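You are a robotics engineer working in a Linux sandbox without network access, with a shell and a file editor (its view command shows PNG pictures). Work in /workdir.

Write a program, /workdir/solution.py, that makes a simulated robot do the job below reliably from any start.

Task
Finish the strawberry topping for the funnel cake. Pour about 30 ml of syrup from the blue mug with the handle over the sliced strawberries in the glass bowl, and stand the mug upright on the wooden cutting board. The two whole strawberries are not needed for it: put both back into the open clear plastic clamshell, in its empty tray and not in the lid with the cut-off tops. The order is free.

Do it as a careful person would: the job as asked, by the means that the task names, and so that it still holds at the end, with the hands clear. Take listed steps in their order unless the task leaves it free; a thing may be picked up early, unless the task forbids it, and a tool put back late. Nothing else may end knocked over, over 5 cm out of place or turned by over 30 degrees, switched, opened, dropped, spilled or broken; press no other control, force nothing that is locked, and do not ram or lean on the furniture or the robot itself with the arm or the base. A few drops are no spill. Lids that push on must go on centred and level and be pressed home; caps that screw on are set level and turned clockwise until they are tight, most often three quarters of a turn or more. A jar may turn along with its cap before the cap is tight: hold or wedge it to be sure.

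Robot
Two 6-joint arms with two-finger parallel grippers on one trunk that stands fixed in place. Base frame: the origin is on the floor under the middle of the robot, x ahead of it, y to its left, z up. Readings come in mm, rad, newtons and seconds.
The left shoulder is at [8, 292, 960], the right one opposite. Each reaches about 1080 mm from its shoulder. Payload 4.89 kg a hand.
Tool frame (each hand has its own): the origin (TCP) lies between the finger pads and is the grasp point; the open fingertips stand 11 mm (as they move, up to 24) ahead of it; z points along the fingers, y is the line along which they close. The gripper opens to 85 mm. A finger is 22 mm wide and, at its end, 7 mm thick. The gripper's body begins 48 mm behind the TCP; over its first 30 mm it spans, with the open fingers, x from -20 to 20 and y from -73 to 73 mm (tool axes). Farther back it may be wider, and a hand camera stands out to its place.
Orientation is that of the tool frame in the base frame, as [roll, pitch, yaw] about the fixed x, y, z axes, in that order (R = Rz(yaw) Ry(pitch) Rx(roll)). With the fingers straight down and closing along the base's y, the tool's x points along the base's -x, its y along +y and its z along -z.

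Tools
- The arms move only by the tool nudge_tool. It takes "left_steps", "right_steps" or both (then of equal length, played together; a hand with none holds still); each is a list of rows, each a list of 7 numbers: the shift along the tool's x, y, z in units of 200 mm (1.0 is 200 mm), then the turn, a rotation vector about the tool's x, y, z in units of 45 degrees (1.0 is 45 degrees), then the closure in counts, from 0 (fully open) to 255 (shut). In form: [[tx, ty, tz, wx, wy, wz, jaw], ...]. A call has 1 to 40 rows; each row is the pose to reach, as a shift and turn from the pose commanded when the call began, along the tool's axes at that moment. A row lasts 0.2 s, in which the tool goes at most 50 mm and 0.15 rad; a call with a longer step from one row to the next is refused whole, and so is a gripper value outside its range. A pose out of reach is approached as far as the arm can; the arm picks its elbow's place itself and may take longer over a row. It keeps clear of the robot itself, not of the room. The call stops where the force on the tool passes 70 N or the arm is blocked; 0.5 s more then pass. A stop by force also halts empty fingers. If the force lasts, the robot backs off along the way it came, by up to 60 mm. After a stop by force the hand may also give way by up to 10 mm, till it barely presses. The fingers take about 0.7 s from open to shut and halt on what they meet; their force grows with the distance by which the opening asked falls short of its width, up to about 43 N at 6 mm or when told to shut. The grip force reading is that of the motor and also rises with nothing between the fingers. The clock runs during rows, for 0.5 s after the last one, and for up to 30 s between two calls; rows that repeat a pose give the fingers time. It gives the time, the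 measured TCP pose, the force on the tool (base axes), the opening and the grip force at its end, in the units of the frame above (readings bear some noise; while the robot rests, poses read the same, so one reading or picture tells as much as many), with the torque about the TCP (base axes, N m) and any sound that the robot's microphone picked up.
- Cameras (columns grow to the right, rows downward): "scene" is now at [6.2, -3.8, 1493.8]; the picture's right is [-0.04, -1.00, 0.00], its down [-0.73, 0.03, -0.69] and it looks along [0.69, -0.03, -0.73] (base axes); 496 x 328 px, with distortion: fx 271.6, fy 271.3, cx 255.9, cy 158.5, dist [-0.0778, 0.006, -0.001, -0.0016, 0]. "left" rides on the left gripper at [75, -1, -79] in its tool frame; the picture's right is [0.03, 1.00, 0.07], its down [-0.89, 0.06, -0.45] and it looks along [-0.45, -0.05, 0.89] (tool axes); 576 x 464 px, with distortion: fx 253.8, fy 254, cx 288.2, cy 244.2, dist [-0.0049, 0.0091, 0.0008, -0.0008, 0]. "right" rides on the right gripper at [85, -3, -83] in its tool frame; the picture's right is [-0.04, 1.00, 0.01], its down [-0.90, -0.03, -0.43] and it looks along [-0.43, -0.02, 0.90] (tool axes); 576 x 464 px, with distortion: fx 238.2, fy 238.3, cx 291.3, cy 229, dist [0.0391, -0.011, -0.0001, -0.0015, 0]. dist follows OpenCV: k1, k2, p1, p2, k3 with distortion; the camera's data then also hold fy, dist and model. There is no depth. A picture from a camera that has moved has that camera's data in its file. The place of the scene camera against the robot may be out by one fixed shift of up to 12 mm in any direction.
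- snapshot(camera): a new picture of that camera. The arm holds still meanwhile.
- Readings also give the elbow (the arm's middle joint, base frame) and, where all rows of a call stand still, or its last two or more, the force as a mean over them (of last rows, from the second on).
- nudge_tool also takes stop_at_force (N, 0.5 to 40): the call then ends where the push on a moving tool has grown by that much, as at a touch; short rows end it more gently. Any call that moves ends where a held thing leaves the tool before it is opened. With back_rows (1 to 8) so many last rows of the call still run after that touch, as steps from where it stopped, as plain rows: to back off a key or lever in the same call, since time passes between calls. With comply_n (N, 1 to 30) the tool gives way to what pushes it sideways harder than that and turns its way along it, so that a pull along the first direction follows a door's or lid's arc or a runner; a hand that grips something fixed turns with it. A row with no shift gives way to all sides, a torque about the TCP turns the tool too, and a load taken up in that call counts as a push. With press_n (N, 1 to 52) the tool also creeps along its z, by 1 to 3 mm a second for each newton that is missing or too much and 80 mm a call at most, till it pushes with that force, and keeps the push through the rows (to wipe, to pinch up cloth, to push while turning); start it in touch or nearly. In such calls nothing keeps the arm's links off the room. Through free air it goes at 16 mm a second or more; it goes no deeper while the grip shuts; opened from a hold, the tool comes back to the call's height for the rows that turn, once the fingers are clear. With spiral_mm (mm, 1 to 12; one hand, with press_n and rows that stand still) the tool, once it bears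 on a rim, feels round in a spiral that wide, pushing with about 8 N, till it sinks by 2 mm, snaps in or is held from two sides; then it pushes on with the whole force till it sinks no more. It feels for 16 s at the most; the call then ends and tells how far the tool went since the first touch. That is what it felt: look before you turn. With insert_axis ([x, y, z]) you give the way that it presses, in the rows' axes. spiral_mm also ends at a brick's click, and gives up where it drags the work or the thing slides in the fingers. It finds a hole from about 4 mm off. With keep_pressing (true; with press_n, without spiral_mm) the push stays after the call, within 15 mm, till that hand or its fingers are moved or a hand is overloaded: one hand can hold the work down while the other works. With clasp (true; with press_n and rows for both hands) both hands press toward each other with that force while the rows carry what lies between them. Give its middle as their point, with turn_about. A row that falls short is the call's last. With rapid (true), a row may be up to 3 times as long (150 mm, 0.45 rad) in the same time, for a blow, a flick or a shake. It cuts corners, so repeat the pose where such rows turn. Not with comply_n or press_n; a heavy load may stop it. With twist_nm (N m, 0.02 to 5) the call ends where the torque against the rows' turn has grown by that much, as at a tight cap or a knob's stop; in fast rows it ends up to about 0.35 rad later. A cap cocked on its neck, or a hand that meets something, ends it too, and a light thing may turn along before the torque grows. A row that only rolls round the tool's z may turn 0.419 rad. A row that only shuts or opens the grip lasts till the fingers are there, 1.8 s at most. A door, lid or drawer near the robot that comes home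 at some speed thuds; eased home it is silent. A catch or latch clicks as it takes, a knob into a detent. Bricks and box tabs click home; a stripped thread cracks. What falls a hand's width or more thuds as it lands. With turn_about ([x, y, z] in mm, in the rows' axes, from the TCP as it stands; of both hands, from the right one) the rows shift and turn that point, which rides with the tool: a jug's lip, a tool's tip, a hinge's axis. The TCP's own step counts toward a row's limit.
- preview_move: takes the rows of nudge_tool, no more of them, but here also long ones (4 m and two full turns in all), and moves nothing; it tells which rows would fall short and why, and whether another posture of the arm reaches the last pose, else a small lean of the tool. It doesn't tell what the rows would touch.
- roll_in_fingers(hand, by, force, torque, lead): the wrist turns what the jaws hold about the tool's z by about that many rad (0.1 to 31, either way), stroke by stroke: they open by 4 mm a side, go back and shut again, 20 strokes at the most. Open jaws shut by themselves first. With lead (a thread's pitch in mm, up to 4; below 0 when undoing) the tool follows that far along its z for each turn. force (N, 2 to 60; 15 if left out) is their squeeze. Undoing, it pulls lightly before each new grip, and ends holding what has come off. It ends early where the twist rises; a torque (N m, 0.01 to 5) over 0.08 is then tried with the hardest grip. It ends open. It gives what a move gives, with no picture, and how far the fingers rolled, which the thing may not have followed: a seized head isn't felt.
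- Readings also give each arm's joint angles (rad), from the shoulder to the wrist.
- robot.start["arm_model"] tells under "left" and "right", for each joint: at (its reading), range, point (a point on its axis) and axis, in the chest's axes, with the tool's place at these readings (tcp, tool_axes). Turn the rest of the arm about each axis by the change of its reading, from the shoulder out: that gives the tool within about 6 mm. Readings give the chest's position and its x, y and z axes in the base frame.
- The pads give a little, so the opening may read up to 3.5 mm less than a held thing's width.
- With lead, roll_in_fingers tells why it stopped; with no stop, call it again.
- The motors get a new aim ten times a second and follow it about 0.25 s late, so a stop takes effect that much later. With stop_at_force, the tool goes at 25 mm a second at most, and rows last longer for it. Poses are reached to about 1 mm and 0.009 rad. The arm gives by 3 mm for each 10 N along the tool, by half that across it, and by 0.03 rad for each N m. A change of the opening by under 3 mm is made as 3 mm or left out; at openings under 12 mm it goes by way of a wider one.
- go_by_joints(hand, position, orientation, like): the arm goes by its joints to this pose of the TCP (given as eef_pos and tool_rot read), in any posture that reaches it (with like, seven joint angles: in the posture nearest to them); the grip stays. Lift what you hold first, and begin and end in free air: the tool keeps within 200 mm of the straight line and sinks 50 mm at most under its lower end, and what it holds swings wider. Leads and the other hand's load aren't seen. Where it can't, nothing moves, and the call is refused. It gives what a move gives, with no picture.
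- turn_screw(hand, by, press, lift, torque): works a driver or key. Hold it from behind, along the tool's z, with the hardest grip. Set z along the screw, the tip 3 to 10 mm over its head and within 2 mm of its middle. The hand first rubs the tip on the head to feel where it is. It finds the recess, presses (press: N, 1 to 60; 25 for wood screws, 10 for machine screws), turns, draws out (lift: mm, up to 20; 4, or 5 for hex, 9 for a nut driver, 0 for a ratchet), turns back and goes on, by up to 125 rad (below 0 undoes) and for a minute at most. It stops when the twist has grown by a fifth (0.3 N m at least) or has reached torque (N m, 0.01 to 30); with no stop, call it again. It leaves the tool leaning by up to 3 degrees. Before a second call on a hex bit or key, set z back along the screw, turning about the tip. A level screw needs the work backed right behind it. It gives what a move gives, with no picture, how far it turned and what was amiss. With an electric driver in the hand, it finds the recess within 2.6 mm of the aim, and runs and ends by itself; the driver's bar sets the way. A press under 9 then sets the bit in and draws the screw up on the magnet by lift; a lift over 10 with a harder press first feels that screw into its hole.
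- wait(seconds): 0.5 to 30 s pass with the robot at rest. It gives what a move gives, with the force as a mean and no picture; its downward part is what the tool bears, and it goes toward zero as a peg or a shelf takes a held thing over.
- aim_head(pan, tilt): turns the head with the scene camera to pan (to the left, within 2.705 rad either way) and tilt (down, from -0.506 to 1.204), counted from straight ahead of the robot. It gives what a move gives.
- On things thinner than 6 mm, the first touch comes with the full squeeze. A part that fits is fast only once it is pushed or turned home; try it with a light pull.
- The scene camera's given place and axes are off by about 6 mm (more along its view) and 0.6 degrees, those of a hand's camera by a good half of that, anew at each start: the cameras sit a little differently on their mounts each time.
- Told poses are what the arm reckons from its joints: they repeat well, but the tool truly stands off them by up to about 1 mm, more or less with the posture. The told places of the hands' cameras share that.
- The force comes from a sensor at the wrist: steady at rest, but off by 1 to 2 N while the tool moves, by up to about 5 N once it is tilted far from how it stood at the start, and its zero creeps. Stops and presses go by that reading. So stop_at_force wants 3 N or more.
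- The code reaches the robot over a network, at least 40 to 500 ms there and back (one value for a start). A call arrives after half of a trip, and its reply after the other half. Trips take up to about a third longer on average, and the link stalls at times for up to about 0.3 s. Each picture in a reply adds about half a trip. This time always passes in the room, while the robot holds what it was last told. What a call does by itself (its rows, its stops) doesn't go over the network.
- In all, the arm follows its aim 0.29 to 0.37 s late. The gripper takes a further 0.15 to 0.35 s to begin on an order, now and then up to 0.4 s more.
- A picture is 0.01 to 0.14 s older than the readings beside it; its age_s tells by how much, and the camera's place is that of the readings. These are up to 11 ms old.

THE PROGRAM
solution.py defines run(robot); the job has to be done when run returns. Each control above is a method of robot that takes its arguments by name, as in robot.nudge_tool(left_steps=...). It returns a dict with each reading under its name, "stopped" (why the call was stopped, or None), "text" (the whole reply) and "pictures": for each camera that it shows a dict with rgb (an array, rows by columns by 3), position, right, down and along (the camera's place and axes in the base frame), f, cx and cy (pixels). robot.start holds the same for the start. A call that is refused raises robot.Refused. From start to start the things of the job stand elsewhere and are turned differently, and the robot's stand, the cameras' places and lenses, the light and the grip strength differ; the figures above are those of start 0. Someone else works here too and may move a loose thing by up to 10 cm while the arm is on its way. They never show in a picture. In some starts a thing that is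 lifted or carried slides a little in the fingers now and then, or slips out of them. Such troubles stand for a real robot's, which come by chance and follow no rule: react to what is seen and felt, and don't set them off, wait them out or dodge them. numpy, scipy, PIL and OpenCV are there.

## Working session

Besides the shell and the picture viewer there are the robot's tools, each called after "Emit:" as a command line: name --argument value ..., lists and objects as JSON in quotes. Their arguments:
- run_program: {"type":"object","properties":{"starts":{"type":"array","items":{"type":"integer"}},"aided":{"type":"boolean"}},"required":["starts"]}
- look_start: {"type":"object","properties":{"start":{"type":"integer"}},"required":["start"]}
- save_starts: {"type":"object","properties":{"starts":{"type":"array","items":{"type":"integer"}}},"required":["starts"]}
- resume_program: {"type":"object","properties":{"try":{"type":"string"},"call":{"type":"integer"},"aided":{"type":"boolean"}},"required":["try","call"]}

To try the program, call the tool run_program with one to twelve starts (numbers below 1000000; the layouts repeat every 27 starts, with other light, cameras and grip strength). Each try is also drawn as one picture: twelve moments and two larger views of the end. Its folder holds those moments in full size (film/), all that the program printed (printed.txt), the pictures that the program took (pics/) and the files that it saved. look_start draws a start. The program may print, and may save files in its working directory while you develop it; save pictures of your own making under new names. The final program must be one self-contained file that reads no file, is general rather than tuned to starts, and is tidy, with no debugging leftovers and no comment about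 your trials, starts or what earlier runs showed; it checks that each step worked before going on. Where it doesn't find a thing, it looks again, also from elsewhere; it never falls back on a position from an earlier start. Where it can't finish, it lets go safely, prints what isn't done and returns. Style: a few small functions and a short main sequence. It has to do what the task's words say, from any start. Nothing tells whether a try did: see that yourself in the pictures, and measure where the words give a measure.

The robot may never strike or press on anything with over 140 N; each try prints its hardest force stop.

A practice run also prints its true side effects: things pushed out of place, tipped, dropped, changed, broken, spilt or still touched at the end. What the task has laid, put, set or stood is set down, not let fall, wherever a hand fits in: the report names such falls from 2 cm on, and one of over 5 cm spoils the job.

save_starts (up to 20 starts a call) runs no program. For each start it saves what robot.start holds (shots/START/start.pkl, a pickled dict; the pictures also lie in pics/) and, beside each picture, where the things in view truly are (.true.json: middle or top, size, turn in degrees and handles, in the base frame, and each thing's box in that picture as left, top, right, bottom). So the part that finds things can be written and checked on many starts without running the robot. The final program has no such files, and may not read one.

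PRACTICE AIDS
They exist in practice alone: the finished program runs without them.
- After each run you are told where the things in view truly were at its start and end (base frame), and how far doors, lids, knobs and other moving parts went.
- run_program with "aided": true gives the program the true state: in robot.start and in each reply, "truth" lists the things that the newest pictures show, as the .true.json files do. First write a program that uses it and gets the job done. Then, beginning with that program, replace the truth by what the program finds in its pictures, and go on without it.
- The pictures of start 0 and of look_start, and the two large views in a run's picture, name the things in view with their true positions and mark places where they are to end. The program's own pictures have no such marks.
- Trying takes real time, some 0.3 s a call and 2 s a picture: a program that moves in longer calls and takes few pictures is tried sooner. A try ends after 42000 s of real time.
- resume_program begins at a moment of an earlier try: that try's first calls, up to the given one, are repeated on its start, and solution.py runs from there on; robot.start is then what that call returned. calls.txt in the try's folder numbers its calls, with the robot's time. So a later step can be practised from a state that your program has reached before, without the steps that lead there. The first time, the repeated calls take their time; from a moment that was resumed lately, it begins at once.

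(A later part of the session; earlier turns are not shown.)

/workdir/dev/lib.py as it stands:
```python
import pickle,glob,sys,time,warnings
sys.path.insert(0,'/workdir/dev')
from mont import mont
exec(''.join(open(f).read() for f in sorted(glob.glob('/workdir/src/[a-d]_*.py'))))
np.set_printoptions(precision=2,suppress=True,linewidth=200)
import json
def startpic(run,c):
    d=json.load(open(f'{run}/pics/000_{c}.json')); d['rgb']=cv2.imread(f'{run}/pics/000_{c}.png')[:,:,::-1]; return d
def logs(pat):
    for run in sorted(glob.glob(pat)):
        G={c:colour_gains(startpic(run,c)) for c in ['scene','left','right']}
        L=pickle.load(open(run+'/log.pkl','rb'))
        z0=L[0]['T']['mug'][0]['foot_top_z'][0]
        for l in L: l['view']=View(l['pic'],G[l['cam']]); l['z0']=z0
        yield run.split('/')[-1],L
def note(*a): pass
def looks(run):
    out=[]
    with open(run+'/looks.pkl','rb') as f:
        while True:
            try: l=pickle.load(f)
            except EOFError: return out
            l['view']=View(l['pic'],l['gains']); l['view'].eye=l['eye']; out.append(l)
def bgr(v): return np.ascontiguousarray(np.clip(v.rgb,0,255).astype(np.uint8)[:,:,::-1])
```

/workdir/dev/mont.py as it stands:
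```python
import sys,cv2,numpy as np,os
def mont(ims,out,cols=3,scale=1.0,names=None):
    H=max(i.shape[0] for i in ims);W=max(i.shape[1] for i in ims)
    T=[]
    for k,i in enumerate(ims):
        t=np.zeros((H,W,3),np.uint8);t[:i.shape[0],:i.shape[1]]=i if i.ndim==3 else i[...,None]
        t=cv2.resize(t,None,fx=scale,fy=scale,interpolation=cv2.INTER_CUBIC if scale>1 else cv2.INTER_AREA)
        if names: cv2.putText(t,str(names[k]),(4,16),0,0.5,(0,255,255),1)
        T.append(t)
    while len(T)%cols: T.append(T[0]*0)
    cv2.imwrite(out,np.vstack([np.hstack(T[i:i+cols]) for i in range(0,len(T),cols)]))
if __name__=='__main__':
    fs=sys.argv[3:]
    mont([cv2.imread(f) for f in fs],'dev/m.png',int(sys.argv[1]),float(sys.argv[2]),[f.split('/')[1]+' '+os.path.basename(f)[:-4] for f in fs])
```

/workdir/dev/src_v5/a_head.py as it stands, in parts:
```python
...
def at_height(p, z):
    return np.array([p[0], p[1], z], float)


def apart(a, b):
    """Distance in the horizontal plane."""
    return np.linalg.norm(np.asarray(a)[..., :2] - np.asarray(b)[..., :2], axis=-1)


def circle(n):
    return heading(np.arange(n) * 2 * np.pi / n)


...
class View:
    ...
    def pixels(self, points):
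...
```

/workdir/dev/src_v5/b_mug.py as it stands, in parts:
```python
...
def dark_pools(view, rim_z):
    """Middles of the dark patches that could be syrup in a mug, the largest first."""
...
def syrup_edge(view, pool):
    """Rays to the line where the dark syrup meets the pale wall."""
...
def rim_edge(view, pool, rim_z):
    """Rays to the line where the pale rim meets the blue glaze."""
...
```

View /workdir/dev/m.png

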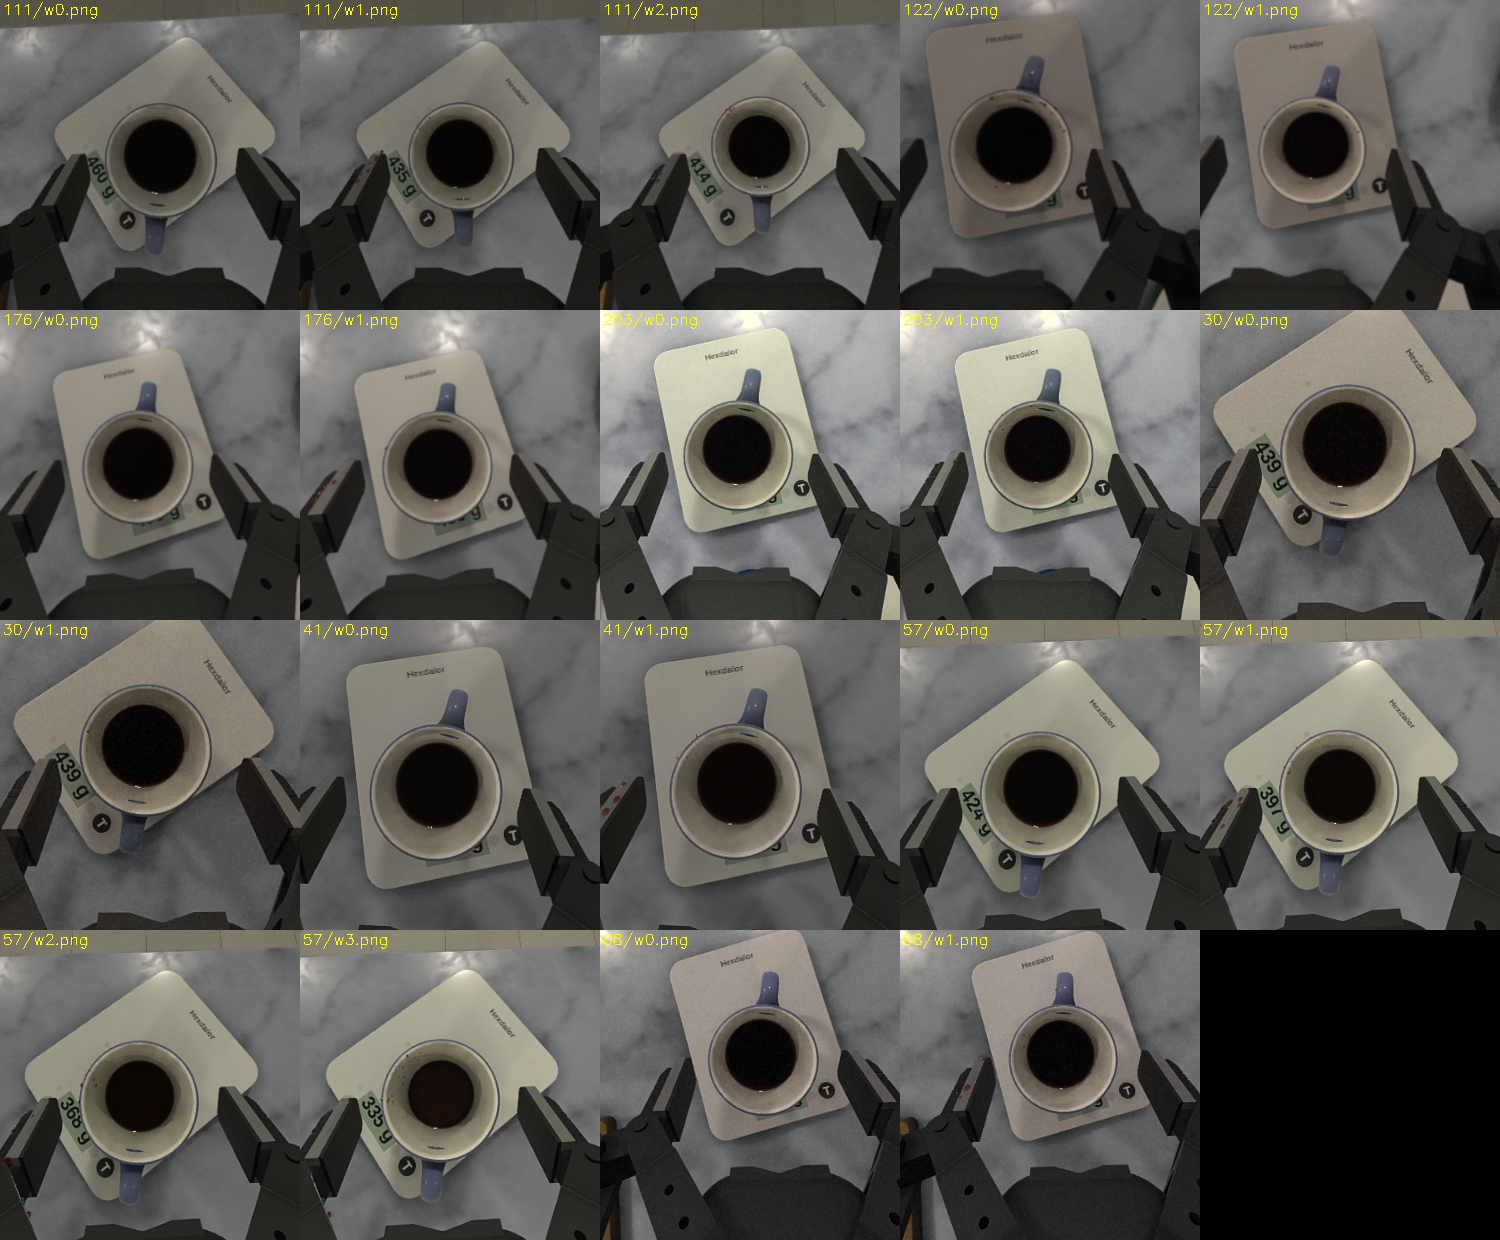

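```bash
cd /workdir; ls -dtr runs/028*; for d in runs/028*; do echo "== $d: $(cat $d/printed.txt | tr '\n' ' ')"; grep -E "^(fit_mug|grip)" $d/notes.txt | cut -c1-110; done; cat dev/t42.py | head -60
```

```text
runs/028_start114
runs/028_start204
runs/028_start197
runs/028_start189
runs/028_start205
runs/028_start193
runs/028_start199
runs/028_start196
runs/028_start198
runs/028_start202
runs/028_start190
runs/028_start191
== runs/028_start114: FULL 116.4 GAUGE 31.4 AXIS 0.6 DEV GUARD stopped the run 
fit_mug [ 511.1 -178.5  999.7] [0.2 0. ] 60.77 120 110 @21s/0min
fit_mug [ 510.9 -178.9 1000. ] [0.1 0.1] 60.65 120 115 @37s/1min
fit_mug [ 510.7 -181.9  999.6] [0.2 0. ] 61.2 120 102 @40s/1min
fit_mug [ 512.5 -177.8  999.8] [0.1 0. ] 61.08 120 99 @44s/1min
fit_mug [ 513.4 -180.5  999.2] [0.1 0. ] 61.2 120 102 @45s/1min
fit_mug [ 513.1 -180.9  999.9] [-0.1 -0.1] 61.33 80 85 @51s/1min
fit_mug [ 513.1 -180.7 1000. ] [-0.1 -0.1] 61.63 84 87 @53s/1min
fit_mug [ 634.7 -215.7 1033.4] [ 0.3 -0.7] 61.87 86 111 @59s/1min
grip [-0.1 -0.1 -0. ] -0.31 ml 112.76 @59s/1min
fit_mug [ 778.6 -257.6 1081. ] [ 0.3 -0.6] 61.77 81 109 @64s/1min
grip [-0.1  0.1  0.3] -0.26 ml 113.12 @64s/1min
fit_mug [ 479.4 -332.6 1081.6] [-0.3 -0.5] 69.04 83 96 @85s/6min
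== runs/028_start189: FULL 123.7 GAUGE 36.0 AXIS 0.1 DEV GUARD stopped the run 
fit_mug [ 557.2 -387.6  992.5] [0.3 0.3] 59.11 120 111 @16s/0min
fit_mug [ 557.3 -387.4  992.8] [0.3 0.5] 58.37 120 112 @32s/0min
fit_mug [ 555.1 -391.8  992.6] [0.3 0.3] 60.19 120 100 @36s/1min
fit_mug [ 557.1 -387.4  992.4] [0.3 0.4] 59.55 120 94 @40s/1min
fit_mug [ 558.1 -390.4  996.9] [0.3 0.3] 59.73 120 91 @41s/1min
fit_mug [ 558.6 -390.9  997.6] [0.4 0. ] 60.59 80 98 @47s/1min
fit_mug [ 558.1 -390.5  997.6] [0.4 0. ] 60.74 88 103 @50s/1min
fit_mug [ 655.7 -321.4 1032.6] [ 0.5 -0.4] 60.74 94 86 @55s/1min
grip [0.1 0.  0.1] -0.25 ml 117.11 @55s/1min
fit_mug [ 805.9 -214.6 1079.5] [ 0.4 -0.1] 61.01 92 101 @60s/1min
grip [-0.3  0.4 -0.1] -0.11 ml 116.08 @60s/1min
fit_mug [ 479.6 -331.1 1079.6] [ 0.  -0.1] 68.35 78 100 @82s/6min
== runs/028_start190: Trouble: the mug slid in the fingers FULL 124.6 GAUGE 31.3 AXIS 2.9 DEV GUARD stopped the run 
fit_mug [ 637.  -459.5  989.5] [0.1 0. ] 58.71 120 113 @24s/0min
fit_mug [ 637.3 -459.9  988.3] [ 0.2 -0.1] 58.95 120 111 @49s/1min
fit_mug [ 630.3 -458.8  989. ] [0.2 0.2] 58.83 120 103 @52s/1min
fit_mug [ 636.8 -459.7  989.1] [0.1 0.1] 58.87 120 96 @56s/1min
fit_mug [ 633.5 -462.   986.8] [0.2 0.2] 58.29 120 101 @58s/1min
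fit_mug [ 633.7 -462.2  987.1] [ 0.3 -0. ] 59.58 87 91 @63s/1min
fit_mug [ 633.4 -461.8  987.1] [ 0.4 -0.1] 59.51 93 86 @65s/1min
fit_mug [ 689. -366. 1006.] [1.5 0.8] 56.96 115 79 @71s/1min
grip [-7.1  0.2 14.5] 0.6 ml 131.73 @71s/1min
fit_mug [ 687.7 -365.8  987. ] [ 0.3 -0. ] 58.63 112 111 @99s/2min
fit_mug [ 683.8 -365.5  988.8] [0.1 0.2] 59.0 115 97 @105s/2min
fit_mug [ 689.7 -362.1  988.8] [0.1 0.1] 58.96 111 103 @109s/2min
fit_mug [ 688.3 -366.5  987. ] [0.2 0.1] 58.97 112 100 @110s/2min
fit_mug [ 688.7 -366.3  987.2] [1.3 0.5] 56.92 81 77 @115s/2min
fit_mug [ 688.9 -366.5  987.5] [0.5 0.1] 59.54 90 84 @118s/2min
fit_mug [ 689.4 -366.8 1022.3] [1.1 0.3] 59.74 98 79 @122s/2min
grip [-0.3 -0.   0.1] -0.09 ml 120.99 @122s/2min
fit_mug [ 783.1 -201.7 1069.5] [0.6 0.3] 59.84 95 85 @126s/2min
grip [-0.  -0.   0.2] -0.23 ml 120.62 @126s/2min
fit_mug [ 480.  -333.3 1068.1] [ 0.1 -2.9] 66.9 90 97 @147s/7min
== runs/028_start191: FULL 142.4 GAUGE 31.9 AXIS 0.7 DEV GUARD stopped the run 
fit_mug [ 414.7 -466.8  991.7] [0.4 0. ] 55.41 119 107 @15s/0min
fit_mug [ 414.5 -467.   991.5] [0.4 0.1] 54.45 120 107 @31s/0min
fit_mug [ 414.9 -468.   990.6] [0.1 0.6] 54.07 117 105 @37s/1min
fit_mug [ 414.4 -467.6  990.8] [0.4 0.4] 54.09 118 113 @41s/1min
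fit_mug [ 414.8 -467.5  991. ] [0.5 0.3] 53.95 119 111 @42s/1min
fit_mug [ 415.6 -467.7  990.7] [0.8 0.1] 54.42 84 92 @48s/1min
fit_mug [ 415.7 -467.9  990.7] [0.8 0. ] 54.49 91 91 @50s/1min
fit_mug [ 535.  -406.9 1025.3] [0.6 0.1] 54.37 79 92 @56s/1min
grip [ 0.2 -0.1  0.1] 0.04 ml 141.79 @56s/1min
fit_mug [ 700.2 -319.2 1072.1] [ 0.8 -0.3] 54.39 88 111 @61s/1min
grip [0.1 0.2 0.6] 0.03 ml 141.7 @61s/1min
fit_mug [ 479.7 -332.9 1073.5] [0.7 0.4] 62.44 86 96 @81s/7min
== runs/028_start193: FULL 127.3 GAUGE 36.0 AXIS 0.3 DEV GUARD stopped the run 
fit_mug [ 536.6 -261.3  984.4] [-0.1 -0.3] 58.16 119 116 @16s/0min
fit_mug [ 536.5 -261.4  984.5] [-0.1 -0.3] 58.17 119 114 @33s/0min
fit_mug [ 535.9 -261.7  984.7] [-0.1 -0.3] 58.22 120 117 @34s/1min
fit_mug [ 532.8 -266.7  984.5] [0.4 0. ] 57.9 120 117 @39s/1min
fit_mug [ 536.4 -265.4  988. ] [0.4 0. ] 58.04 120 118 @40s/1min
fit_mug [ 536.9 -265.1  988. ] [0.2 0.3] 58.36 75 116 @46s/1min
fit_mug [ 537.2 -265.3  988.2] [0.2 0.3] 58.31 81 118 @49s/1min
fit_mug [ 578.6 -286.3 1022.2] [ 0.3 -0. ] 57.89 93 110 @56s/1min
grip [0.2 0.2 0.6] -0.01 ml 128.13 @56s/1min
fit_mug [ 721.2 -356.  1070.3] [0.3 0.2] 57.37 89 109 @61s/1min
grip [0.1 0.1 0.3] 0.04 ml 130.16 @61s/1min
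fit_mug [ 479.2 -332.8 1070.6] [-0.2  0.2] 67.4 92 91 @82s/6min
== runs/028_start196: FULL 164.7 GAUGE 32.9 AXIS 0.9 DEV GUARD stopped the run 
fit_mug [ 556.6 -337.   986.3] [ 0.1 -0.1] 48.48 120 114 @16s/0min
fit_mug [ 556.8 -337.2  986.5] [ 0.1 -0.2] 48.62 120 114 @31s/0min
fit_mug [ 560.5 -337.4  986.9] [0.1 0. ] 48.62 120 113 @35s/1min
fit_mug [ 557.  -336.8  986.6] [ 0.1 -0. ] 48.2 120 115 @39s/1min
fit_mug [ 559.  -335.6  988. ] [ 0.1 -0. ] 48.26 119 113 @41s/1min
fit_mug [ 559.4 -335.8  988.3] [0.4 0.2] 48.49 85 119 @46s/1min
fit_mug [ 559.8 -336.   988.1] [0.4 0.2] 48.34 95 119 @49s/1min
fit_mug [ 630.4 -296.9 1023.3] [0.4 0.5] 48.4 92 114 @54s/1min
grip [-0.1 -0.4 -0.1] -0.29 ml 164.9 @54s/1min
fit_mug [ 783.5 -212.2 1069.1] [0.5 0.4] 48.67 95 117 @58s/1min
grip [-0.1 -0.   0.1] -0.5 ml 163.84 @58s/1min
fit_mug [ 479.4 -332.2 1070.4] [0.1 0.9] 56.94 95 112 @80s/6min
== runs/028_start197: FULL 150.7 GAUGE 28.5 AXIS 0.8 DEV GUARD stopped the run 
fit_mug [ 591.3 -441.7 1000. ] [0.1 0. ] 52.34 119 112 @14s/0min
fit_mug [ 591.1 -441.5 1000. ] [-0.   0.2] 51.93 119 111 @30s/0min
fit_mug [ 591.7 -438.7  999.8] [ 0.  -0.1] 52.43 117 108 @32s/0min
fit_mug [ 588.9 -442.4 1000. ] [0.  0.3] 52.25 117 111 @36s/1min
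fit_mug [ 588.8 -439.4  998.8] [0.  0.3] 52.21 119 110 @37s/1min
fit_mug [ 588.5 -439.4  998.9] [-0.1  0.3] 52.0 83 107 @43s/1min
fit_mug [ 588.8 -439.5  998.5] [-0.   0.3] 52.01 85 108 @45s/1min
fit_mug [ 629.6 -403.7 1031.1] [-0.7 -0.2] 51.99 91 110 @50s/1min
grip [-2.4  0.1  0.9] -0.44 ml 151.0 @50s/1min
fit_mug [ 780.2 -268.9 1077.5] [-0.8 -0.4] 52.23 91 116 @55s/1min
grip [-2.3 -0.2  0.9] -0.38 ml 150.06 @55s/1min
fit_mug [ 480.  -332.3 1080.8] [-0.8  0.1] 59.44 95 108 @76s/6min
== runs/028_start198: FULL 143.6 GAUGE 31.9 AXIS 0.3 DEV GUARD stopped the run 
fit_mug [ 484.7 -542.7 1000.3] [ 0.  -0.1] 53.66 120 109 @16s/0min
fit_mug [ 484.9 -543.2 1000.4] [ 0.  -0.3] 53.81 120 111 @34s/0min
fit_mug [ 488.1 -547.7 1000.6] [ 0.6 -0. ] 54.23 120 113 @38s/1min
fit_mug [ 484.6 -543.3 1000.3] [ 0.1 -0.2] 54.01 120 101 @42s/1min
fit_mug [ 488.3 -543.7  999.3] [ 0.1 -0.2] 53.99 120 112 @43s/1min
fit_mug [ 488.2 -544.7 1000. ] [ 0.  -0.7] 55.34 68 101 @49s/1min
fit_mug [ 488.2 -544.5  999.7] [ 0.  -0.5] 55.06 76 104 @52s/1min
fit_mug [ 572.5 -462.  1033.9] [ 0.7 -0.6] 54.94 75 89 @57s/1min
grip [-0.3  0.6 -0.1] -0.22 ml 139.56 @57s/1min
fit_mug [ 708.9 -325.  1080.8] [ 0.9 -0.6] 55.28 75 106 @62s/1min
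grip [-0.3  0.2 -0.1] -0.14 ml 138.25 @62s/1min
fit_mug [ 479.7 -331.8 1081.3] [ 0.2 -0.2] 62.13 71 106 @82s/6min
== runs/028_start199: FULL 131.0 GAUGE 20.7 AXIS 1.4 DEV GUARD stopped the run 
fit_mug [ 616.8 -255.1 1009.3] [0.3 0.4] 57.87 119 114 @15s/0min
fit_mug [ 616.7 -255.2 1009.3] [0.2 0.4] 57.78 119 109 @31s/0min
fit_mug [ 617.7 -253.3 1007.8] [0.3 0.3] 56.2 119 110 @35s/1min
fit_mug [ 616.4 -255.2 1008.3] [0.1 0.5] 56.21 119 115 @39s/1min
fit_mug [ 616.5 -253.6 1003.9] [0.2 0.3] 56.53 119 110 @40s/1min
fit_mug [ 616.3 -253.4 1003.3] [0.2 0.5] 56.2 86 98 @46s/1min
fit_mug [ 617.1 -253.4 1003.3] [0.2 0.5] 56.04 101 96 @48s/1min
fit_mug [ 683.3 -223.9 1038. ] [ 0.4 -0. ] 56.08 89 91 @53s/1min
grip [-0.   0.7 -0.1] -0.45 ml 135.16 @53s/1min
fit_mug [ 834.  -158.3 1085.2] [ 0.1 -0.2] 55.8 85 102 @57s/1min
grip [0.2 0.2 0.3] -0.02 ml 136.24 @57s/1min
fit_mug [ 478.9 -331.8 1086.9] [0.3 1.4] 62.5 82 80 @79s/6min
== runs/028_start202: FULL 116.5 GAUGE 36.4 AXIS 0.8 DEV GUARD stopped the run 
fit_mug [ 591.7 -509.9 1001.6] [0.1 0.5] 60.49 120 114 @22s/0min
fit_mug [ 592.  -509.8 1001.6] [0.  0.4] 61.17 120 98 @40s/1min
fit_mug [ 586.4 -505.7 1000.2] [-0.1  0.1] 60.41 120 106 @44s/1min
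fit_mug [ 591.6 -509.6 1000.6] [-0.1  0.5] 60.48 120 95 @48s/1min
fit_mug [ 587.3 -510.2 1000.9] [-0.   0.4] 60.62 120 91 @49s/1min
fit_mug [ 587.3 -510.  1000.4] [0.  0.3] 60.3 80 103 @54s/1min
fit_mug [ 587.4 -510.2 1000.4] [0.  0.2] 60.53 81 102 @56s/1min
fit_mug [ 653.6 -403.5 1036.3] [-0.6 -0. ] 60.01 76 94 @62s/1min
grip [ 0.1 -0.1 -0.2] -0.21 ml 119.93 @62s/1min
fit_mug [ 759.6 -240.5 1083.1] [-0.1 -0.3] 61.09 78 93 @66s/1min
grip [ 0.1 -0.1 -0.2] -0.5 ml 115.77 @66s/1min
fit_mug [ 480.3 -332.4 1083.7] [-0.5  0.6] 70.29 78 95 @87s/6min
== runs/028_start204: FULL 144.5 GAUGE 29.4 AXIS 0.5 DEV GUARD stopped the run 
fit_mug [ 484.  -489.1 1003.5] [-0.2 -0.1] 54.61 120 106 @15s/0min
fit_mug [ 484.1 -488.8 1003.5] [-0.2  0. ] 54.56 119 110 @31s/0min
fit_mug [ 483.7 -484.2 1002.5] [ 0.3 -0.3] 53.84 120 110 @35s/1min
fit_mug [ 483.5 -489.3 1002.4] [-0.2  0. ] 52.9 120 109 @38s/1min
fit_mug [ 481.3 -487.  1002.8] [-0.3  0.1] 52.77 120 109 @40s/1min
fit_mug [ 481.  -487.1 1002.7] [-0.3 -0.1] 53.51 93 102 @45s/1min
fit_mug [ 481.  -487.2 1002.7] [-0.4 -0.1] 53.43 98 101 @47s/1min
fit_mug [ 584.1 -413.  1038.3] [ 0.2 -0.8] 53.88 85 103 @53s/1min
grip [-0.1 -0.2 -1. ] -0.5 ml 143.66 @53s/1min
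fit_mug [ 727.2 -307.5 1085.2] [-0.4 -0.5] 54.52 85 112 @57s/1min
grip [ 0.   0.  -0.6] -0.55 ml 141.19 @57s/1min
fit_mug [ 480.3 -332.5 1085.9] [-0.1 -0.5] 61.27 87 99 @77s/6min
== runs/028_start205: FULL 125.6 GAUGE 37.6 AXIS 1.1 DEV GUARD stopped the run 
fit_mug [ 630.6 -146.8  988.5] [0.2 0.1] 58.75 120 116 @20s/0min
fit_mug [ 630.6 -146.8  988.5] [0.1 0.1] 58.75 120 114 @44s/1min
fit_mug [ 626.4 -141.8  988. ] [ 0.1 -0.6] 57.95 120 107 @49s/1min
fit_mug [ 630.3 -146.2  988.2] [-0.1  0.1] 58.31 120 115 @54s/1min
fit_mug [ 626.5 -145.8  991.8] [-0.   0.1] 58.37 120 116 @56s/1min
fit_mug [ 626.5 -145.4  991.7] [0.1 0.4] 57.14 85 119 @62s/1min
fit_mug [ 626.7 -145.6  991.5] [0.1 0.5] 57.11 89 120 @66s/1min
fit_mug [ 664.4 -157.6 1026.8] [-0.2  0.5] 57.11 94 119 @71s/1min
grip [ 0.  -0.2  0.3] 0.08 ml 131.17 @71s/1min
fit_mug [ 814.1 -204.7 1073.5] [0.1 1. ] 56.59 95 112 @76s/1min
grip [ 0.3 -0.5  0. ] 0.02 ml 133.18 @76s/1min
fit_mug [ 480.1 -328.6 1069. ] [-1.1  0. ] 68.28 115 90 @100s/6min
from lib import *
TT=np.radians(np.arange(30,80,0.25))
def heldv(t):
    x=np.clip(1-np.linspace(0,MUG_DEPTH,1000)/np.tan(t)/MUG_BORE,-1,1); return np.mean(np.arccos(x)-x*np.sqrt(1-x*x))/np.pi*volume(0)
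HV=np.array([heldv(t) for t in TT])
def sim(V0,ts,th,k,n,v0):
    V=V0
    for e in np.interp(np.interp(np.arange(ts[0],ts[-1],0.05),ts,th),TT,HV): V-=0.05*k*10*(max(V-e-v0,0)/10)**n
    return V0-V
def rows(T):
    ts=np.arange(len(T))*0.2+0.9*(np.arange(len(T))//40); return ts,np.array(T)
D=[]
for run in sorted(glob.glob('runs/015*')+glob.glob('runs/025*')+glob.glob('runs/027*')):
    before=[];after=[];on=0;S=[];sag=0
    for l in open(run+'/notes.txt'):
        w=l.split()
        if w[0]=='fit_mug': (after if on else before).append(float(l.split(']')[2].split()[0]))
        if w[0]=='grip': sag=max(sag,abs(float(l.split(']')[1].split()[0])))
        if l.startswith('bowl at'): on+=1; brim,tilt=np.radians([float(w[6]),float(w[8])])
        if w[0]=='SNAP': on=1; S.append((float(w[3][1:].split('s')[0]),float(w[2]))); mode=w[1]
        if w[0]=='POURED': full=float(w[1])+volume(after[-1])
    if on!=1 or sag>1.2: continue
    if S:
        brim=brim_tilt(full); tilt=brim_tilt(full-(18 if mode=='C' else 30))+0.01
        ts=[];th=[]
        for (t0,f0),(t1,f1) in zip(S,S[1:]): ts+=[t0+0.2,t0+0.8]; th+=[f0,f1]
        ts=np.maximum.accumulate(ts); th=brim+np.array(th)*(tilt-brim)
    else:
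        mode=run[5:8]; ready=brim-.15
        ts,th=rows([*np.arange(ready,brim-.03,.015),*np.arange(brim-.03,tilt,.003),*[tilt]*16,*np.arange(tilt,ready,-.02)])
    V0=volume(np.mean(before[:9])); got=V0-volume(np.mean(after[:2]))
    D.append((run[5:],mode,V0,ts,th,got))
if __name__=='__main__':
  for n in (1,1.5,2,3):
    f=least_squares(lambda x:[sim(V0,ts,th,np.exp(x[0]),n,x[1])-got for _,_,V0,ts,th,got in D],[-1,0],diff_step=None)
    k,v0=np.exp(f.x[0]),f.x[1]
    print(n,k,v0,f.fun.std(),{m:round(np.mean([e for e,d in zip(f.fun,D) if d[1]==m]),1) for m in ('015','025','A','B','C')})
    V0=135;brim=brim_tilt(V0)
    for step,off,hold in((.015,.01,20),(.015,.02,14),(.03,.03,8),(.03,.045,6),(.03,.06,4)):
        t=brim_tilt(V0-30)+off
        print('   ',step,off,hold,round(sim(V0,*rows([*np.arange(brim-.15,t,step),*[t]*hold,*np.arange(t,brim-.15,-.04)]),k,n,v0),1),end='')
    print()
```

```bash
cd /workdir && cat dev/lib.py dev/lk.py; for d in runs/029*; do echo "== $d: $(cat $d/printed.txt | tr '\n' ' ')"; grep -E "^(fit_mug|LOOK)" $d/notes.txt | awk '/^LOOK/{n=$2} /^fit_mug/{print n": "$0}' | cut -c1-90; done
```

```text
import pickle,glob,sys,time,warnings
sys.path.insert(0,'/workdir/dev')
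from mont import mont
exec(''.join(open(f).read() for f in sorted(glob.glob('/workdir/src/[a-d]_*.py'))))
np.set_printoptions(precision=2,suppress=True,linewidth=200)
import json
def startpic(run,c):
    d=json.load(open(f'{run}/pics/000_{c}.json')); d['rgb']=cv2.imread(f'{run}/pics/000_{c}.png')[:,:,::-1]; return d
def logs(pat):
    for run in sorted(glob.glob(pat)):
        G={c:colour_gains(startpic(run,c)) for c in ['scene','left','right']}
        L=pickle.load(open(run+'/log.pkl','rb'))
        z0=L[0]['T']['mug'][0]['foot_top_z'][0]
        for l in L: l['view']=View(l['pic'],G[l['cam']]); l['z0']=z0
        yield run.split('/')[-1],L
def note(*a): pass
def looks(run):
    out=[]
    with open(run+'/looks.pkl','rb') as f:
        while True:
            try: l=pickle.load(f)
            except EOFError: return out
            l['view']=View(l['pic'],l['gains']); l['view'].eye=l['eye']; out.append(l)
def bgr(v): return np.ascontiguousarray(np.clip(v.rgb,0,255).astype(np.uint8)[:,:,::-1])
from lib import *
# lk.py cols scale run:i,j,k ...
ims=[];names=[]
for a in sys.argv[3:]:
    r,k=a.split(':')
    for run in sorted(glob.glob('runs/'+r)):
        L=looks(run)
        for i in (range(len(L)) if k=='all' else map(int,k.split(','))): ims.append(bgr(L[i]['view']));names.append(f'{run[5:]} {i}')
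mont(ims,'dev/m.png',int(sys.argv[1]),float(sys.argv[2]),names)
== runs/029_start111: PLAN [30, 30] FULL 151.7; LEVEL 154.6; LEVEL 132.9; LEVEL 104.0; DEV GUARD stopped the run 
3: fit_mug [ 462.5 -443.6  997.1] [-0.1  0.3] 51.73 117 115 @17s/0min
7: fit_mug [ 462.7 -443.7  997.2] [-0.1  0.2] 51.78 120 115 @36s/1min
8: fit_mug [ 456.2 -444.   997.2] [-0.1 -0.4] 52.32 119 113 @41s/1min
9: fit_mug [ 462.6 -443.6  997.3] [-0.2  0.2] 51.75 120 115 @45s/1min
10: fit_mug [ 459.6 -446.7  997. ] [-0.2  0.2] 51.82 120 114 @47s/1min
11: fit_mug [ 459.7 -446.6  997.1] [0.1 0.1] 52.19 85 111 @53s/1min
12: fit_mug [ 459.3 -446.3  997.3] [0.  0.1] 52.21 85 113 @56s/1min
13: fit_mug [ 539.7 -377.8 1031.7] [ 0.1 -0.1] 52.11 88 109 @62s/1min
14: fit_mug [ 694.4 -245.  1079.2] [ 0.  -0.4] 52.28 87 112 @68s/1min
16: fit_mug [ 999.3 -543.3 1014.4] [-0.3  0.4] 51.06 115 109 @93s/2min
18: fit_mug [1002.  -543.9 1014.3] [-0.2  0.6] 56.66 114 102 @150s/10min
20: fit_mug [1010.1 -546.1 1014.1] [0.2 0.2] 64.13 114 103 @206s/21min
== runs/029_start122: Trouble: stopped in row 3 (right hand): the held thing left the tool; the commanded pose is now the measured one PLAN [30, 999] FULL 115.6; LEVEL 129.1; LEVEL 94.0; the mug is not where it was DEV GUARD stopped the run 
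3: fit_mug [ 440.5 -282.3  999.1] [-0.2 -0.2] 57.79 115 114 @15s/0min
7: fit_mug [ 440.7 -282.3  999.1] [-0.2 -0.2] 57.92 114 108 @29s/1min
8: fit_mug [ 439.9 -282.8  998.8] [-0.5 -0.1] 58.48 114 106 @31s/1min
9: fit_mug [ 440.  -282.   998.4] [ 0.6 -0.3] 58.0 114 99 @35s/1min
10: fit_mug [ 439.4 -282.6  998.1] [ 0.6 -0.3] 57.86 117 108 @36s/1min
11: fit_mug [ 439.8 -282.9  998.1] [ 0.3 -0.1] 58.53 84 105 @42s/1min
12: fit_mug [ 440.  -282.9  998.1] [ 0.5 -0.1] 58.69 89 105 @44s/1min
13: fit_mug [ 530.3 -263.5 1031.6] [1.1 0.3] 56.85 93 75 @51s/1min
14: fit_mug [ 684.3 -229.7 1078.8] [0.5 0.5] 58.06 87 105 @55s/1min
19: fit_mug [ 687.3 -235.4 1017.1] [0.1 0.2] 61.35 118 114 @75s/4min
20: fit_mug [ 687.  -235.6 1017. ] [-0.1 -0.2] 60.94 119 116 @76s/5min
21: fit_mug [ 686.9 -236.6 1015.9] [ 0.  -0.1] 58.76 82 113 @82s/5min
22: fit_mug [ 687.6 -236.6 1016.2] [ 0.2 -0.2] 58.8 92 113 @85s/6min
23: fit_mug [ 687.6 -236.5 1051.2] [ 0.3 -0.2] 58.32 92 104 @89s/6min
24: fit_mug [ 683.  -231.8 1080.2] [-0.1 -0.5] 59.42 89 84 @91s/7min
26: fit_mug [ 996.4 -499.  1016.1] [-1.   0.8] 57.63 115 114 @114s/10min
28: fit_mug [ 994.4 -498.8 1015.8] [-0.7  0.7] 66.72 114 101 @166s/21min
== runs/029_start176: PLAN [15] FULL 143.6; LEVEL 150.3; LEVEL 139.9; DEV GUARD stopped the run 
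3: fit_mug [ 435.9 -279.1  999.2] [ 0.4 -0.1] 54.34 118 108 @17s/0min
7: fit_mug [ 436.  -279.2  998.7] [ 0.5 -0.2] 53.95 114 104 @31s/1min
8: fit_mug [ 437.8 -278.6  998.7] [ 0.4 -0.1] 53.87 120 110 @34s/1min
9: fit_mug [ 435.2 -283.3  998.9] [ 0.6 -0.1] 53.94 120 106 @38s/1min
10: fit_mug [ 438.7 -282.4  998.2] [ 0.5 -0.1] 53.86 118 108 @39s/1min
11: fit_mug [ 439.2 -282.4  998.1] [0.6 0.1] 54.16 86 112 @44s/1min
12: fit_mug [ 439.3 -282.3  998.2] [0.7 0.1] 54.18 89 112 @46s/1min
13: fit_mug [ 521.3 -264.1 1033.6] [ 0.4 -0.4] 54.15 88 101 @53s/1min
14: fit_mug [ 679.8 -228.1 1079.4] [ 0.6 -0.6] 53.97 78 112 @57s/1min
16: fit_mug [ 995.9 -499.9 1014.4] [-0.2  0.2] 52.17 113 109 @80s/2min
18: fit_mug [ 996.3 -498.2 1014.5] [-0.3  0.3] 54.86 112 106 @132s/8min
== runs/029_start203: PLAN [30, 30] FULL 127.1; LEVEL 129.7; LEVEL 131.9; the mug is not where it was DEV GUARD stopped the run 
3: fit_mug [ 440.6 -284.5  996. ] [0.8 0.1] 57.3 120 109 @15s/0min
7: fit_mug [ 440.8 -284.2  996.5] [0.7 0.2] 57.73 120 108 @30s/1min
8: fit_mug [ 440.3 -285.2  996.1] [ 0.5 -0. ] 58.4 120 93 @32s/1min
9: fit_mug [ 441.5 -281.6  996.6] [0.6 0.6] 58.39 120 104 @36s/1min
10: fit_mug [ 439.6 -283.1  997.8] [0.6 0.6] 58.61 120 108 @38s/1min
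11: fit_mug [ 439.9 -282.5  998.3] [0.4 0.7] 58.98 89 99 @43s/1min
12: fit_mug [ 440.2 -282.2  998.5] [0.5 0.7] 59.2 100 99 @46s/1min
13: fit_mug [ 525.  -264.2 1034. ] [0.6 0.3] 59.17 87 82 @52s/1min
14: fit_mug [ 679.1 -232.4 1080.2] [0.6 0.1] 59.35 91 97 @57s/1min
16: fit_mug [ 996.  -499.  1015.9] [-0.2 -0. ] 57.49 116 97 @79s/2min
18: fit_mug [ 995.9 -498.5 1016.2] [-1.8  0.8] 56.93 114 56 @134s/9min
== runs/029_start30: PLAN [15] FULL 131.7; LEVEL 131.0; LEVEL 129.9; DEV GUARD stopped the run 
3: fit_mug [ 463.6 -448.6 1004.1] [-0.  -0.1] 56.77 120 103 @16s/0min
7: fit_mug [ 463.4 -449.1 1003.9] [-0.1 -0.1] 56.83 120 103 @32s/1min
8: fit_mug [ 462.  -442.7 1003.9] [ 0.5 -0.1] 56.96 120 113 @37s/1min
9: fit_mug [ 463.4 -449.4 1004. ] [-0.1 -0.1] 57.13 120 102 @42s/1min
10: fit_mug [ 459.7 -446.7  997. ] [-0.1 -0.1] 57.11 120 99 @43s/1min
11: fit_mug [ 459.5 -446.9  997. ] [-0.  -0.1] 57.44 87 102 @49s/1min
12: fit_mug [ 459.4 -446.9  997. ] [ 0.  -0.2] 57.46 90 105 @51s/1min
13: fit_mug [ 540.8 -379.6 1032. ] [-0.3 -0.1] 57.06 91 94 @57s/1min
14: fit_mug [ 695.8 -250.  1078.5] [-0.2 -0.5] 56.04 90 101 @62s/1min
16: fit_mug [ 999.7 -544.2 1014.8] [-0.3  0.3] 57.17 114 108 @85s/2min
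18: fit_mug [1007.  -544.3 1014.6] [-0.2  0.4] 57.45 118 110 @138s/4min
== runs/029_start41: PLAN [30, 999] FULL 124.7; LEVEL 130.5; LEVEL 98.5; the mug is not where it was DEV GUARD stopped the run 
4: fit_mug [ 443.3 -283.2  998.9] [ 0.3 -0.2] 58.5 119 113 @19s/0min
9: fit_mug [ 443.5 -282.7  998.9] [ 0.3 -0.2] 58.53 119 112 @40s/1min
10: fit_mug [ 442.7 -284.4  998.9] [ 0.  -0.3] 59.12 119 99 @42s/1min
11: fit_mug [ 442.3 -279.5  998.7] [0.4 0.1] 59.11 118 101 @46s/1min
12: fit_mug [ 440.5 -282.2  997.6] [0.4 0.1] 59.04 117 99 @48s/1min
13: fit_mug [ 440.8 -282.   998.3] [0.4 0.3] 59.6 84 109 @53s/1min
14: fit_mug [ 441.6 -281.7  998.2] [0.5 0.3] 59.59 90 109 @56s/1min
15: fit_mug [ 526.6 -262.2 1033.4] [ 0.  -0.2] 59.21 90 99 @63s/1min
16: fit_mug [ 686.3 -227.3 1079.2] [0.3 0.1] 59.36 95 89 @68s/1min
18: fit_mug [ 996.2 -498.9 1015.7] [-0.7  0.2] 57.28 116 103 @91s/2min
20: fit_mug [ 996.2 -499.9 1015.8] [-0.4 -0. ] 65.56 118 85 @144s/9min
== runs/029_start57: PLAN [30, 30, 30] FULL 120.6; LEVEL 120.4; LEVEL 92.8; LEVEL 65.6; LEVEL 32.1; DEV GUARD stopped the run 
3: fit_mug [ 463.8 -447.2  996.2] [-0.3  0.6] 60.21 120 108 @15s/0min
7: fit_mug [ 464.1 -447.1  996.1] [-0.3  0.5] 59.46 120 110 @33s/1min
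8: fit_mug [ 460.1 -443.4  996.1] [-0.   0.1] 60.53 119 102 @37s/1min
9: fit_mug [ 463.2 -446.5  996.3] [-0.4  0.5] 60.44 120 106 @41s/1min
10: fit_mug [ 460.7 -446.8  996.8] [-0.4  0.5] 60.24 120 106 @42s/1min
11: fit_mug [ 460.3 -446.7  996.9] [-0.2  0.4] 60.85 81 96 @48s/1min
12: fit_mug [ 461.  -447.2  997.1] [-0.2  0.3] 61.06 87 91 @50s/1min
13: fit_mug [ 541.3 -379.7 1032. ] [-0.2  0.2] 61.08 82 87 @55s/1min
14: fit_mug [ 695.7 -250.2 1078.3] [-0.3 -0.1] 60.88 86 90 @60s/1min
16: fit_mug [1000.  -543.5 1015.3] [-0.5  0.9] 59.9 110 116 @84s/2min
18: fit_mug [1000.3 -544.4 1015.3] [-0.4  0.8] 67.02 117 104 @136s/8min
20: fit_mug [1001.  -543.9 1015.2] [-0.3  0.7] 74.04 118 98 @189s/19min
22: fit_mug [1001.  -544.2 1015.3] [-0.4  0.5] 82.7 119 81 @242s/29min
== runs/029_start68: PLAN [30] FULL 143.9; LEVEL 147.0; LEVEL 122.9; DEV GUARD stopped the run 
3: fit_mug [ 446.1 -282.2  999.1] [-0.2 -0.2] 53.74 119 107 @16s/0min
7: fit_mug [ 445.8 -281.9  999.2] [-0.2 -0.1] 53.51 120 105 @31s/1min
8: fit_mug [ 444.7 -285.   999.2] [-0.3  0. ] 53.8 120 104 @34s/1min
9: fit_mug [ 441.9 -276.7  998.8] [ 0.3 -0.3] 53.8 119 111 @38s/1min
10: fit_mug [ 439.6 -282.4  998.1] [ 0.2 -0.5] 54.13 119 110 @39s/1min
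11: fit_mug [ 440.5 -282.9  998.5] [ 0.5 -0.3] 54.39 82 112 @45s/1min
12: fit_mug [ 439.9 -283.4  998.4] [ 0.4 -0.4] 54.13 97 112 @48s/1min
13: fit_mug [ 529.6 -265.  1033. ] [ 0.2 -0.2] 54.21 93 102 @55s/1min
14: fit_mug [ 685.8 -232.8 1079.5] [0.1 0.4] 54.48 89 109 @59s/1min
16: fit_mug [ 996.3 -499.6 1015.7] [-0.7  0.5] 53.01 116 107 @82s/2min
18: fit_mug [ 997.  -498.5 1015.5] [-0.5  0.8] 59.25 116 101 @137s/9min
```

```bash
cd /workdir && cat > dev/t43.py <<'EOF'
from lib import *
ims=[];names=[]
for a in sys.argv[1:]:
    r,k=a.split(':')
    L=looks('runs/'+r)
    for i in map(int,k.split(',')):
        l=L[i]; v=l['view']
        m=[t for t in l['truth'] or [] if t['name']=='mug']
        z=m[0]['foot_top_z'][1] if m else v.eye[2]-90
        near=np.array(m[0]['centre']) if m else v.eye
        pools=sorted(dark_pools(v,z),key=lambda p:apart(p,near))
        pool=pools[0] if pools else at_height(near,z-45)
        c=v.pixels(pool).astype(int); h=80; s=3
        im=np.clip((np.clip(v.rgb,0,255)/255)**0.6*255,0,255).astype(np.uint8)[:,:,::-1]
        im=cv2.resize(np.ascontiguousarray(im[c[1]-h:c[1]+h,c[0]-h:c[0]+h]),None,fx=s,fy=s,interpolation=cv2.INTER_CUBIC)
        for uv in v.pixels(syrup_edge(v,pool)+v.eye): cv2.circle(im,tuple(np.rint((uv-c+h+.5)*s-.5).astype(int).tolist()),1,(0,255,0),-1)
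        ims.append(im);names.append(f'{r} {i}')
mont(ims,'dev/m.png',3,1.0,names)
EOF
python3 dev/t43.py 029_start203:16,18 028_start199:-2,-1 029_start122:13,19 029_start41:-1 029_start111:18 028_start190:-1
```

```text
(no output)
```

View /workdir/dev/m.png

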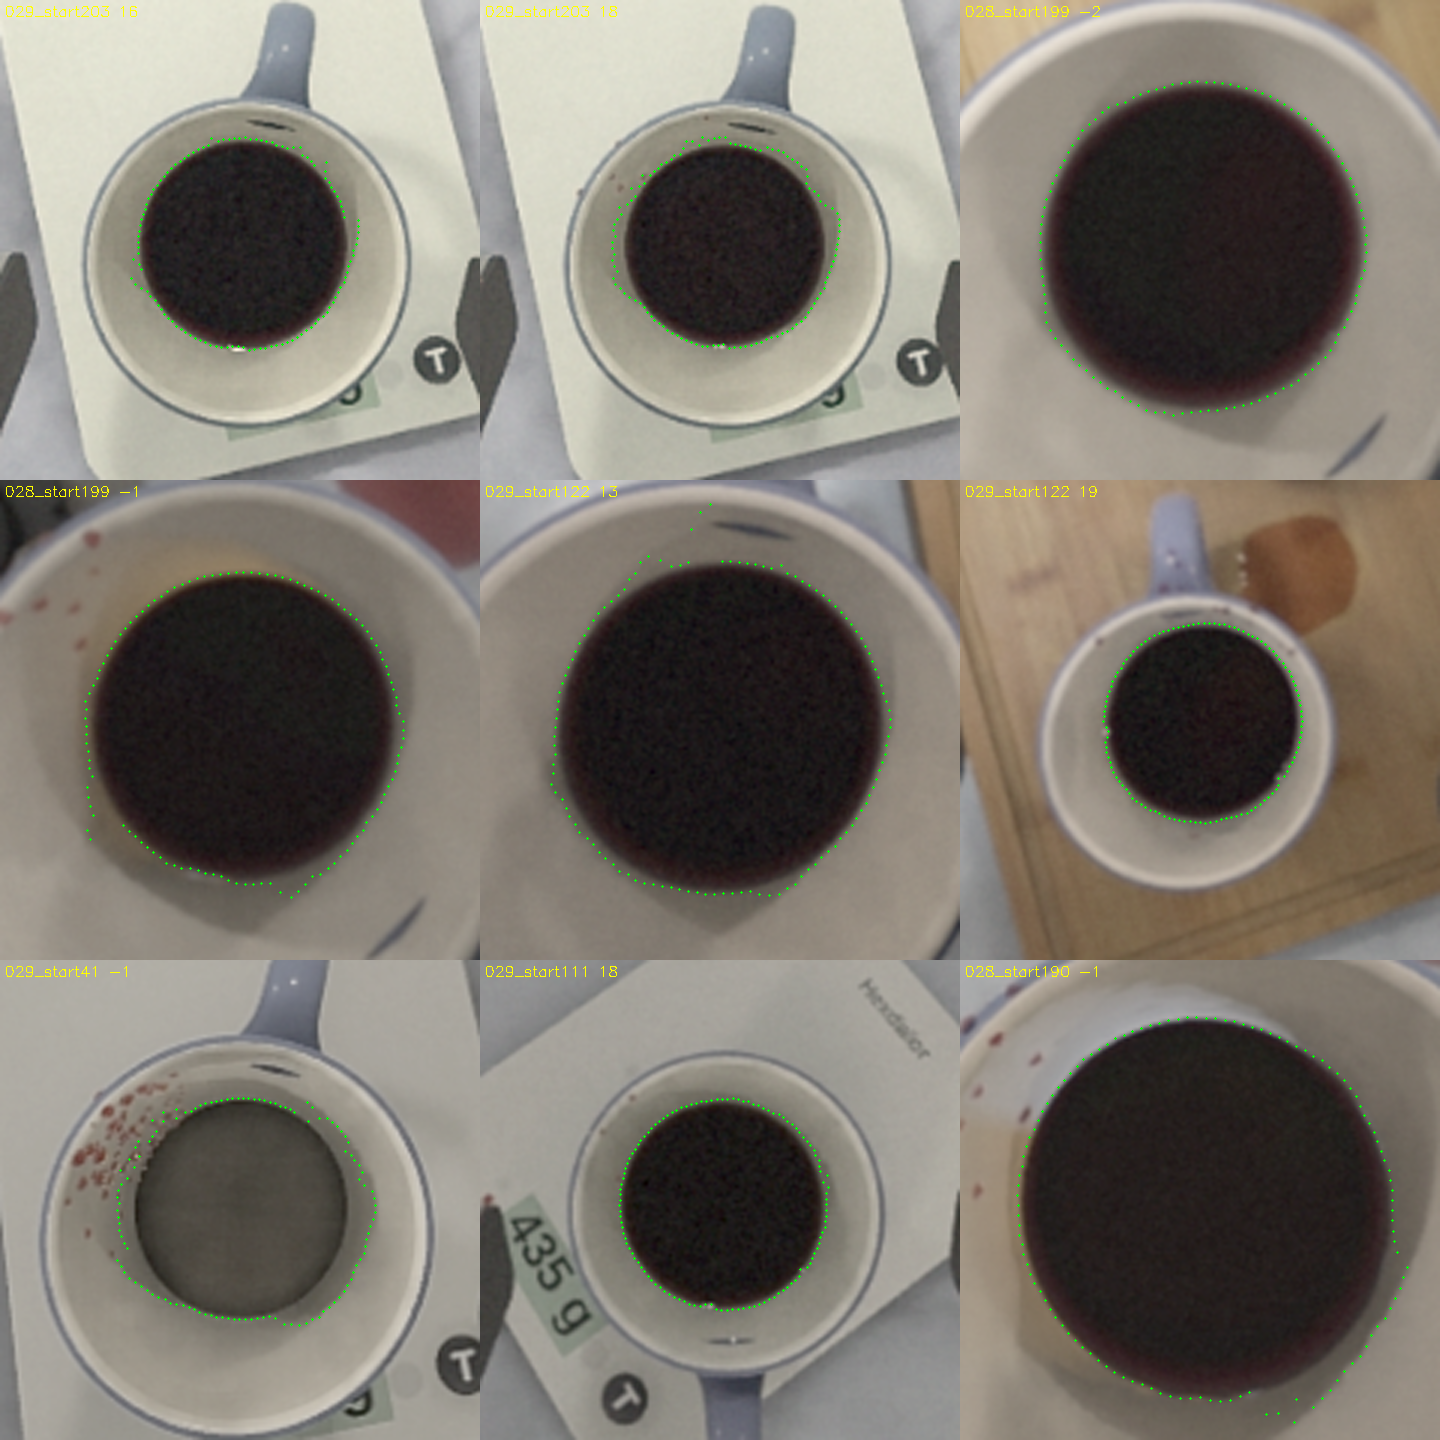

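```bash
cd /workdir && nproc && cat > dev/t44.py <<'EOF'
from lib import *
D=[]
for run in sorted(glob.glob('runs/0[12][0-9]*')):
    if run[5:8] not in ('015','024','025','026','027','028','029'): continue
    try: L=looks(run)
    except Exception: continue
    on=0;n=None
    for l in open(run+'/notes.txt'):
        w=l.split()
        if w[0]=='LOOK': n=int(w[1])
        if w[0]=='fit_mug':
            top=np.array(l.split('[')[1].split(']')[0].split(),float); d=float(l.split(']')[2].split()[0])
            v=L[n]['view']; pools=sorted(dark_pools(v,top[2]),key=lambda p:apart(p,top))
            if not pools: continue
            v.rgb=v.rgb.astype(np.float32)
            rim=rim_edge(v,pools[0],top[2])
            D.append(dict(run=run[5:],n=n,pic=L[n]['pic'],gains=L[n]['gains'],eye=L[n]['eye'],pool=pools[0],top=top,d=d,rim=rim,t=w[-1]))
pickle.dump(D,open('dev/mugs.pkl','wb')); print(len(D))
EOF
time python3 dev/t44.py
```

```text
2
595
real	0m47.814s
user	0m43.423s
sys	0m4.517s
```

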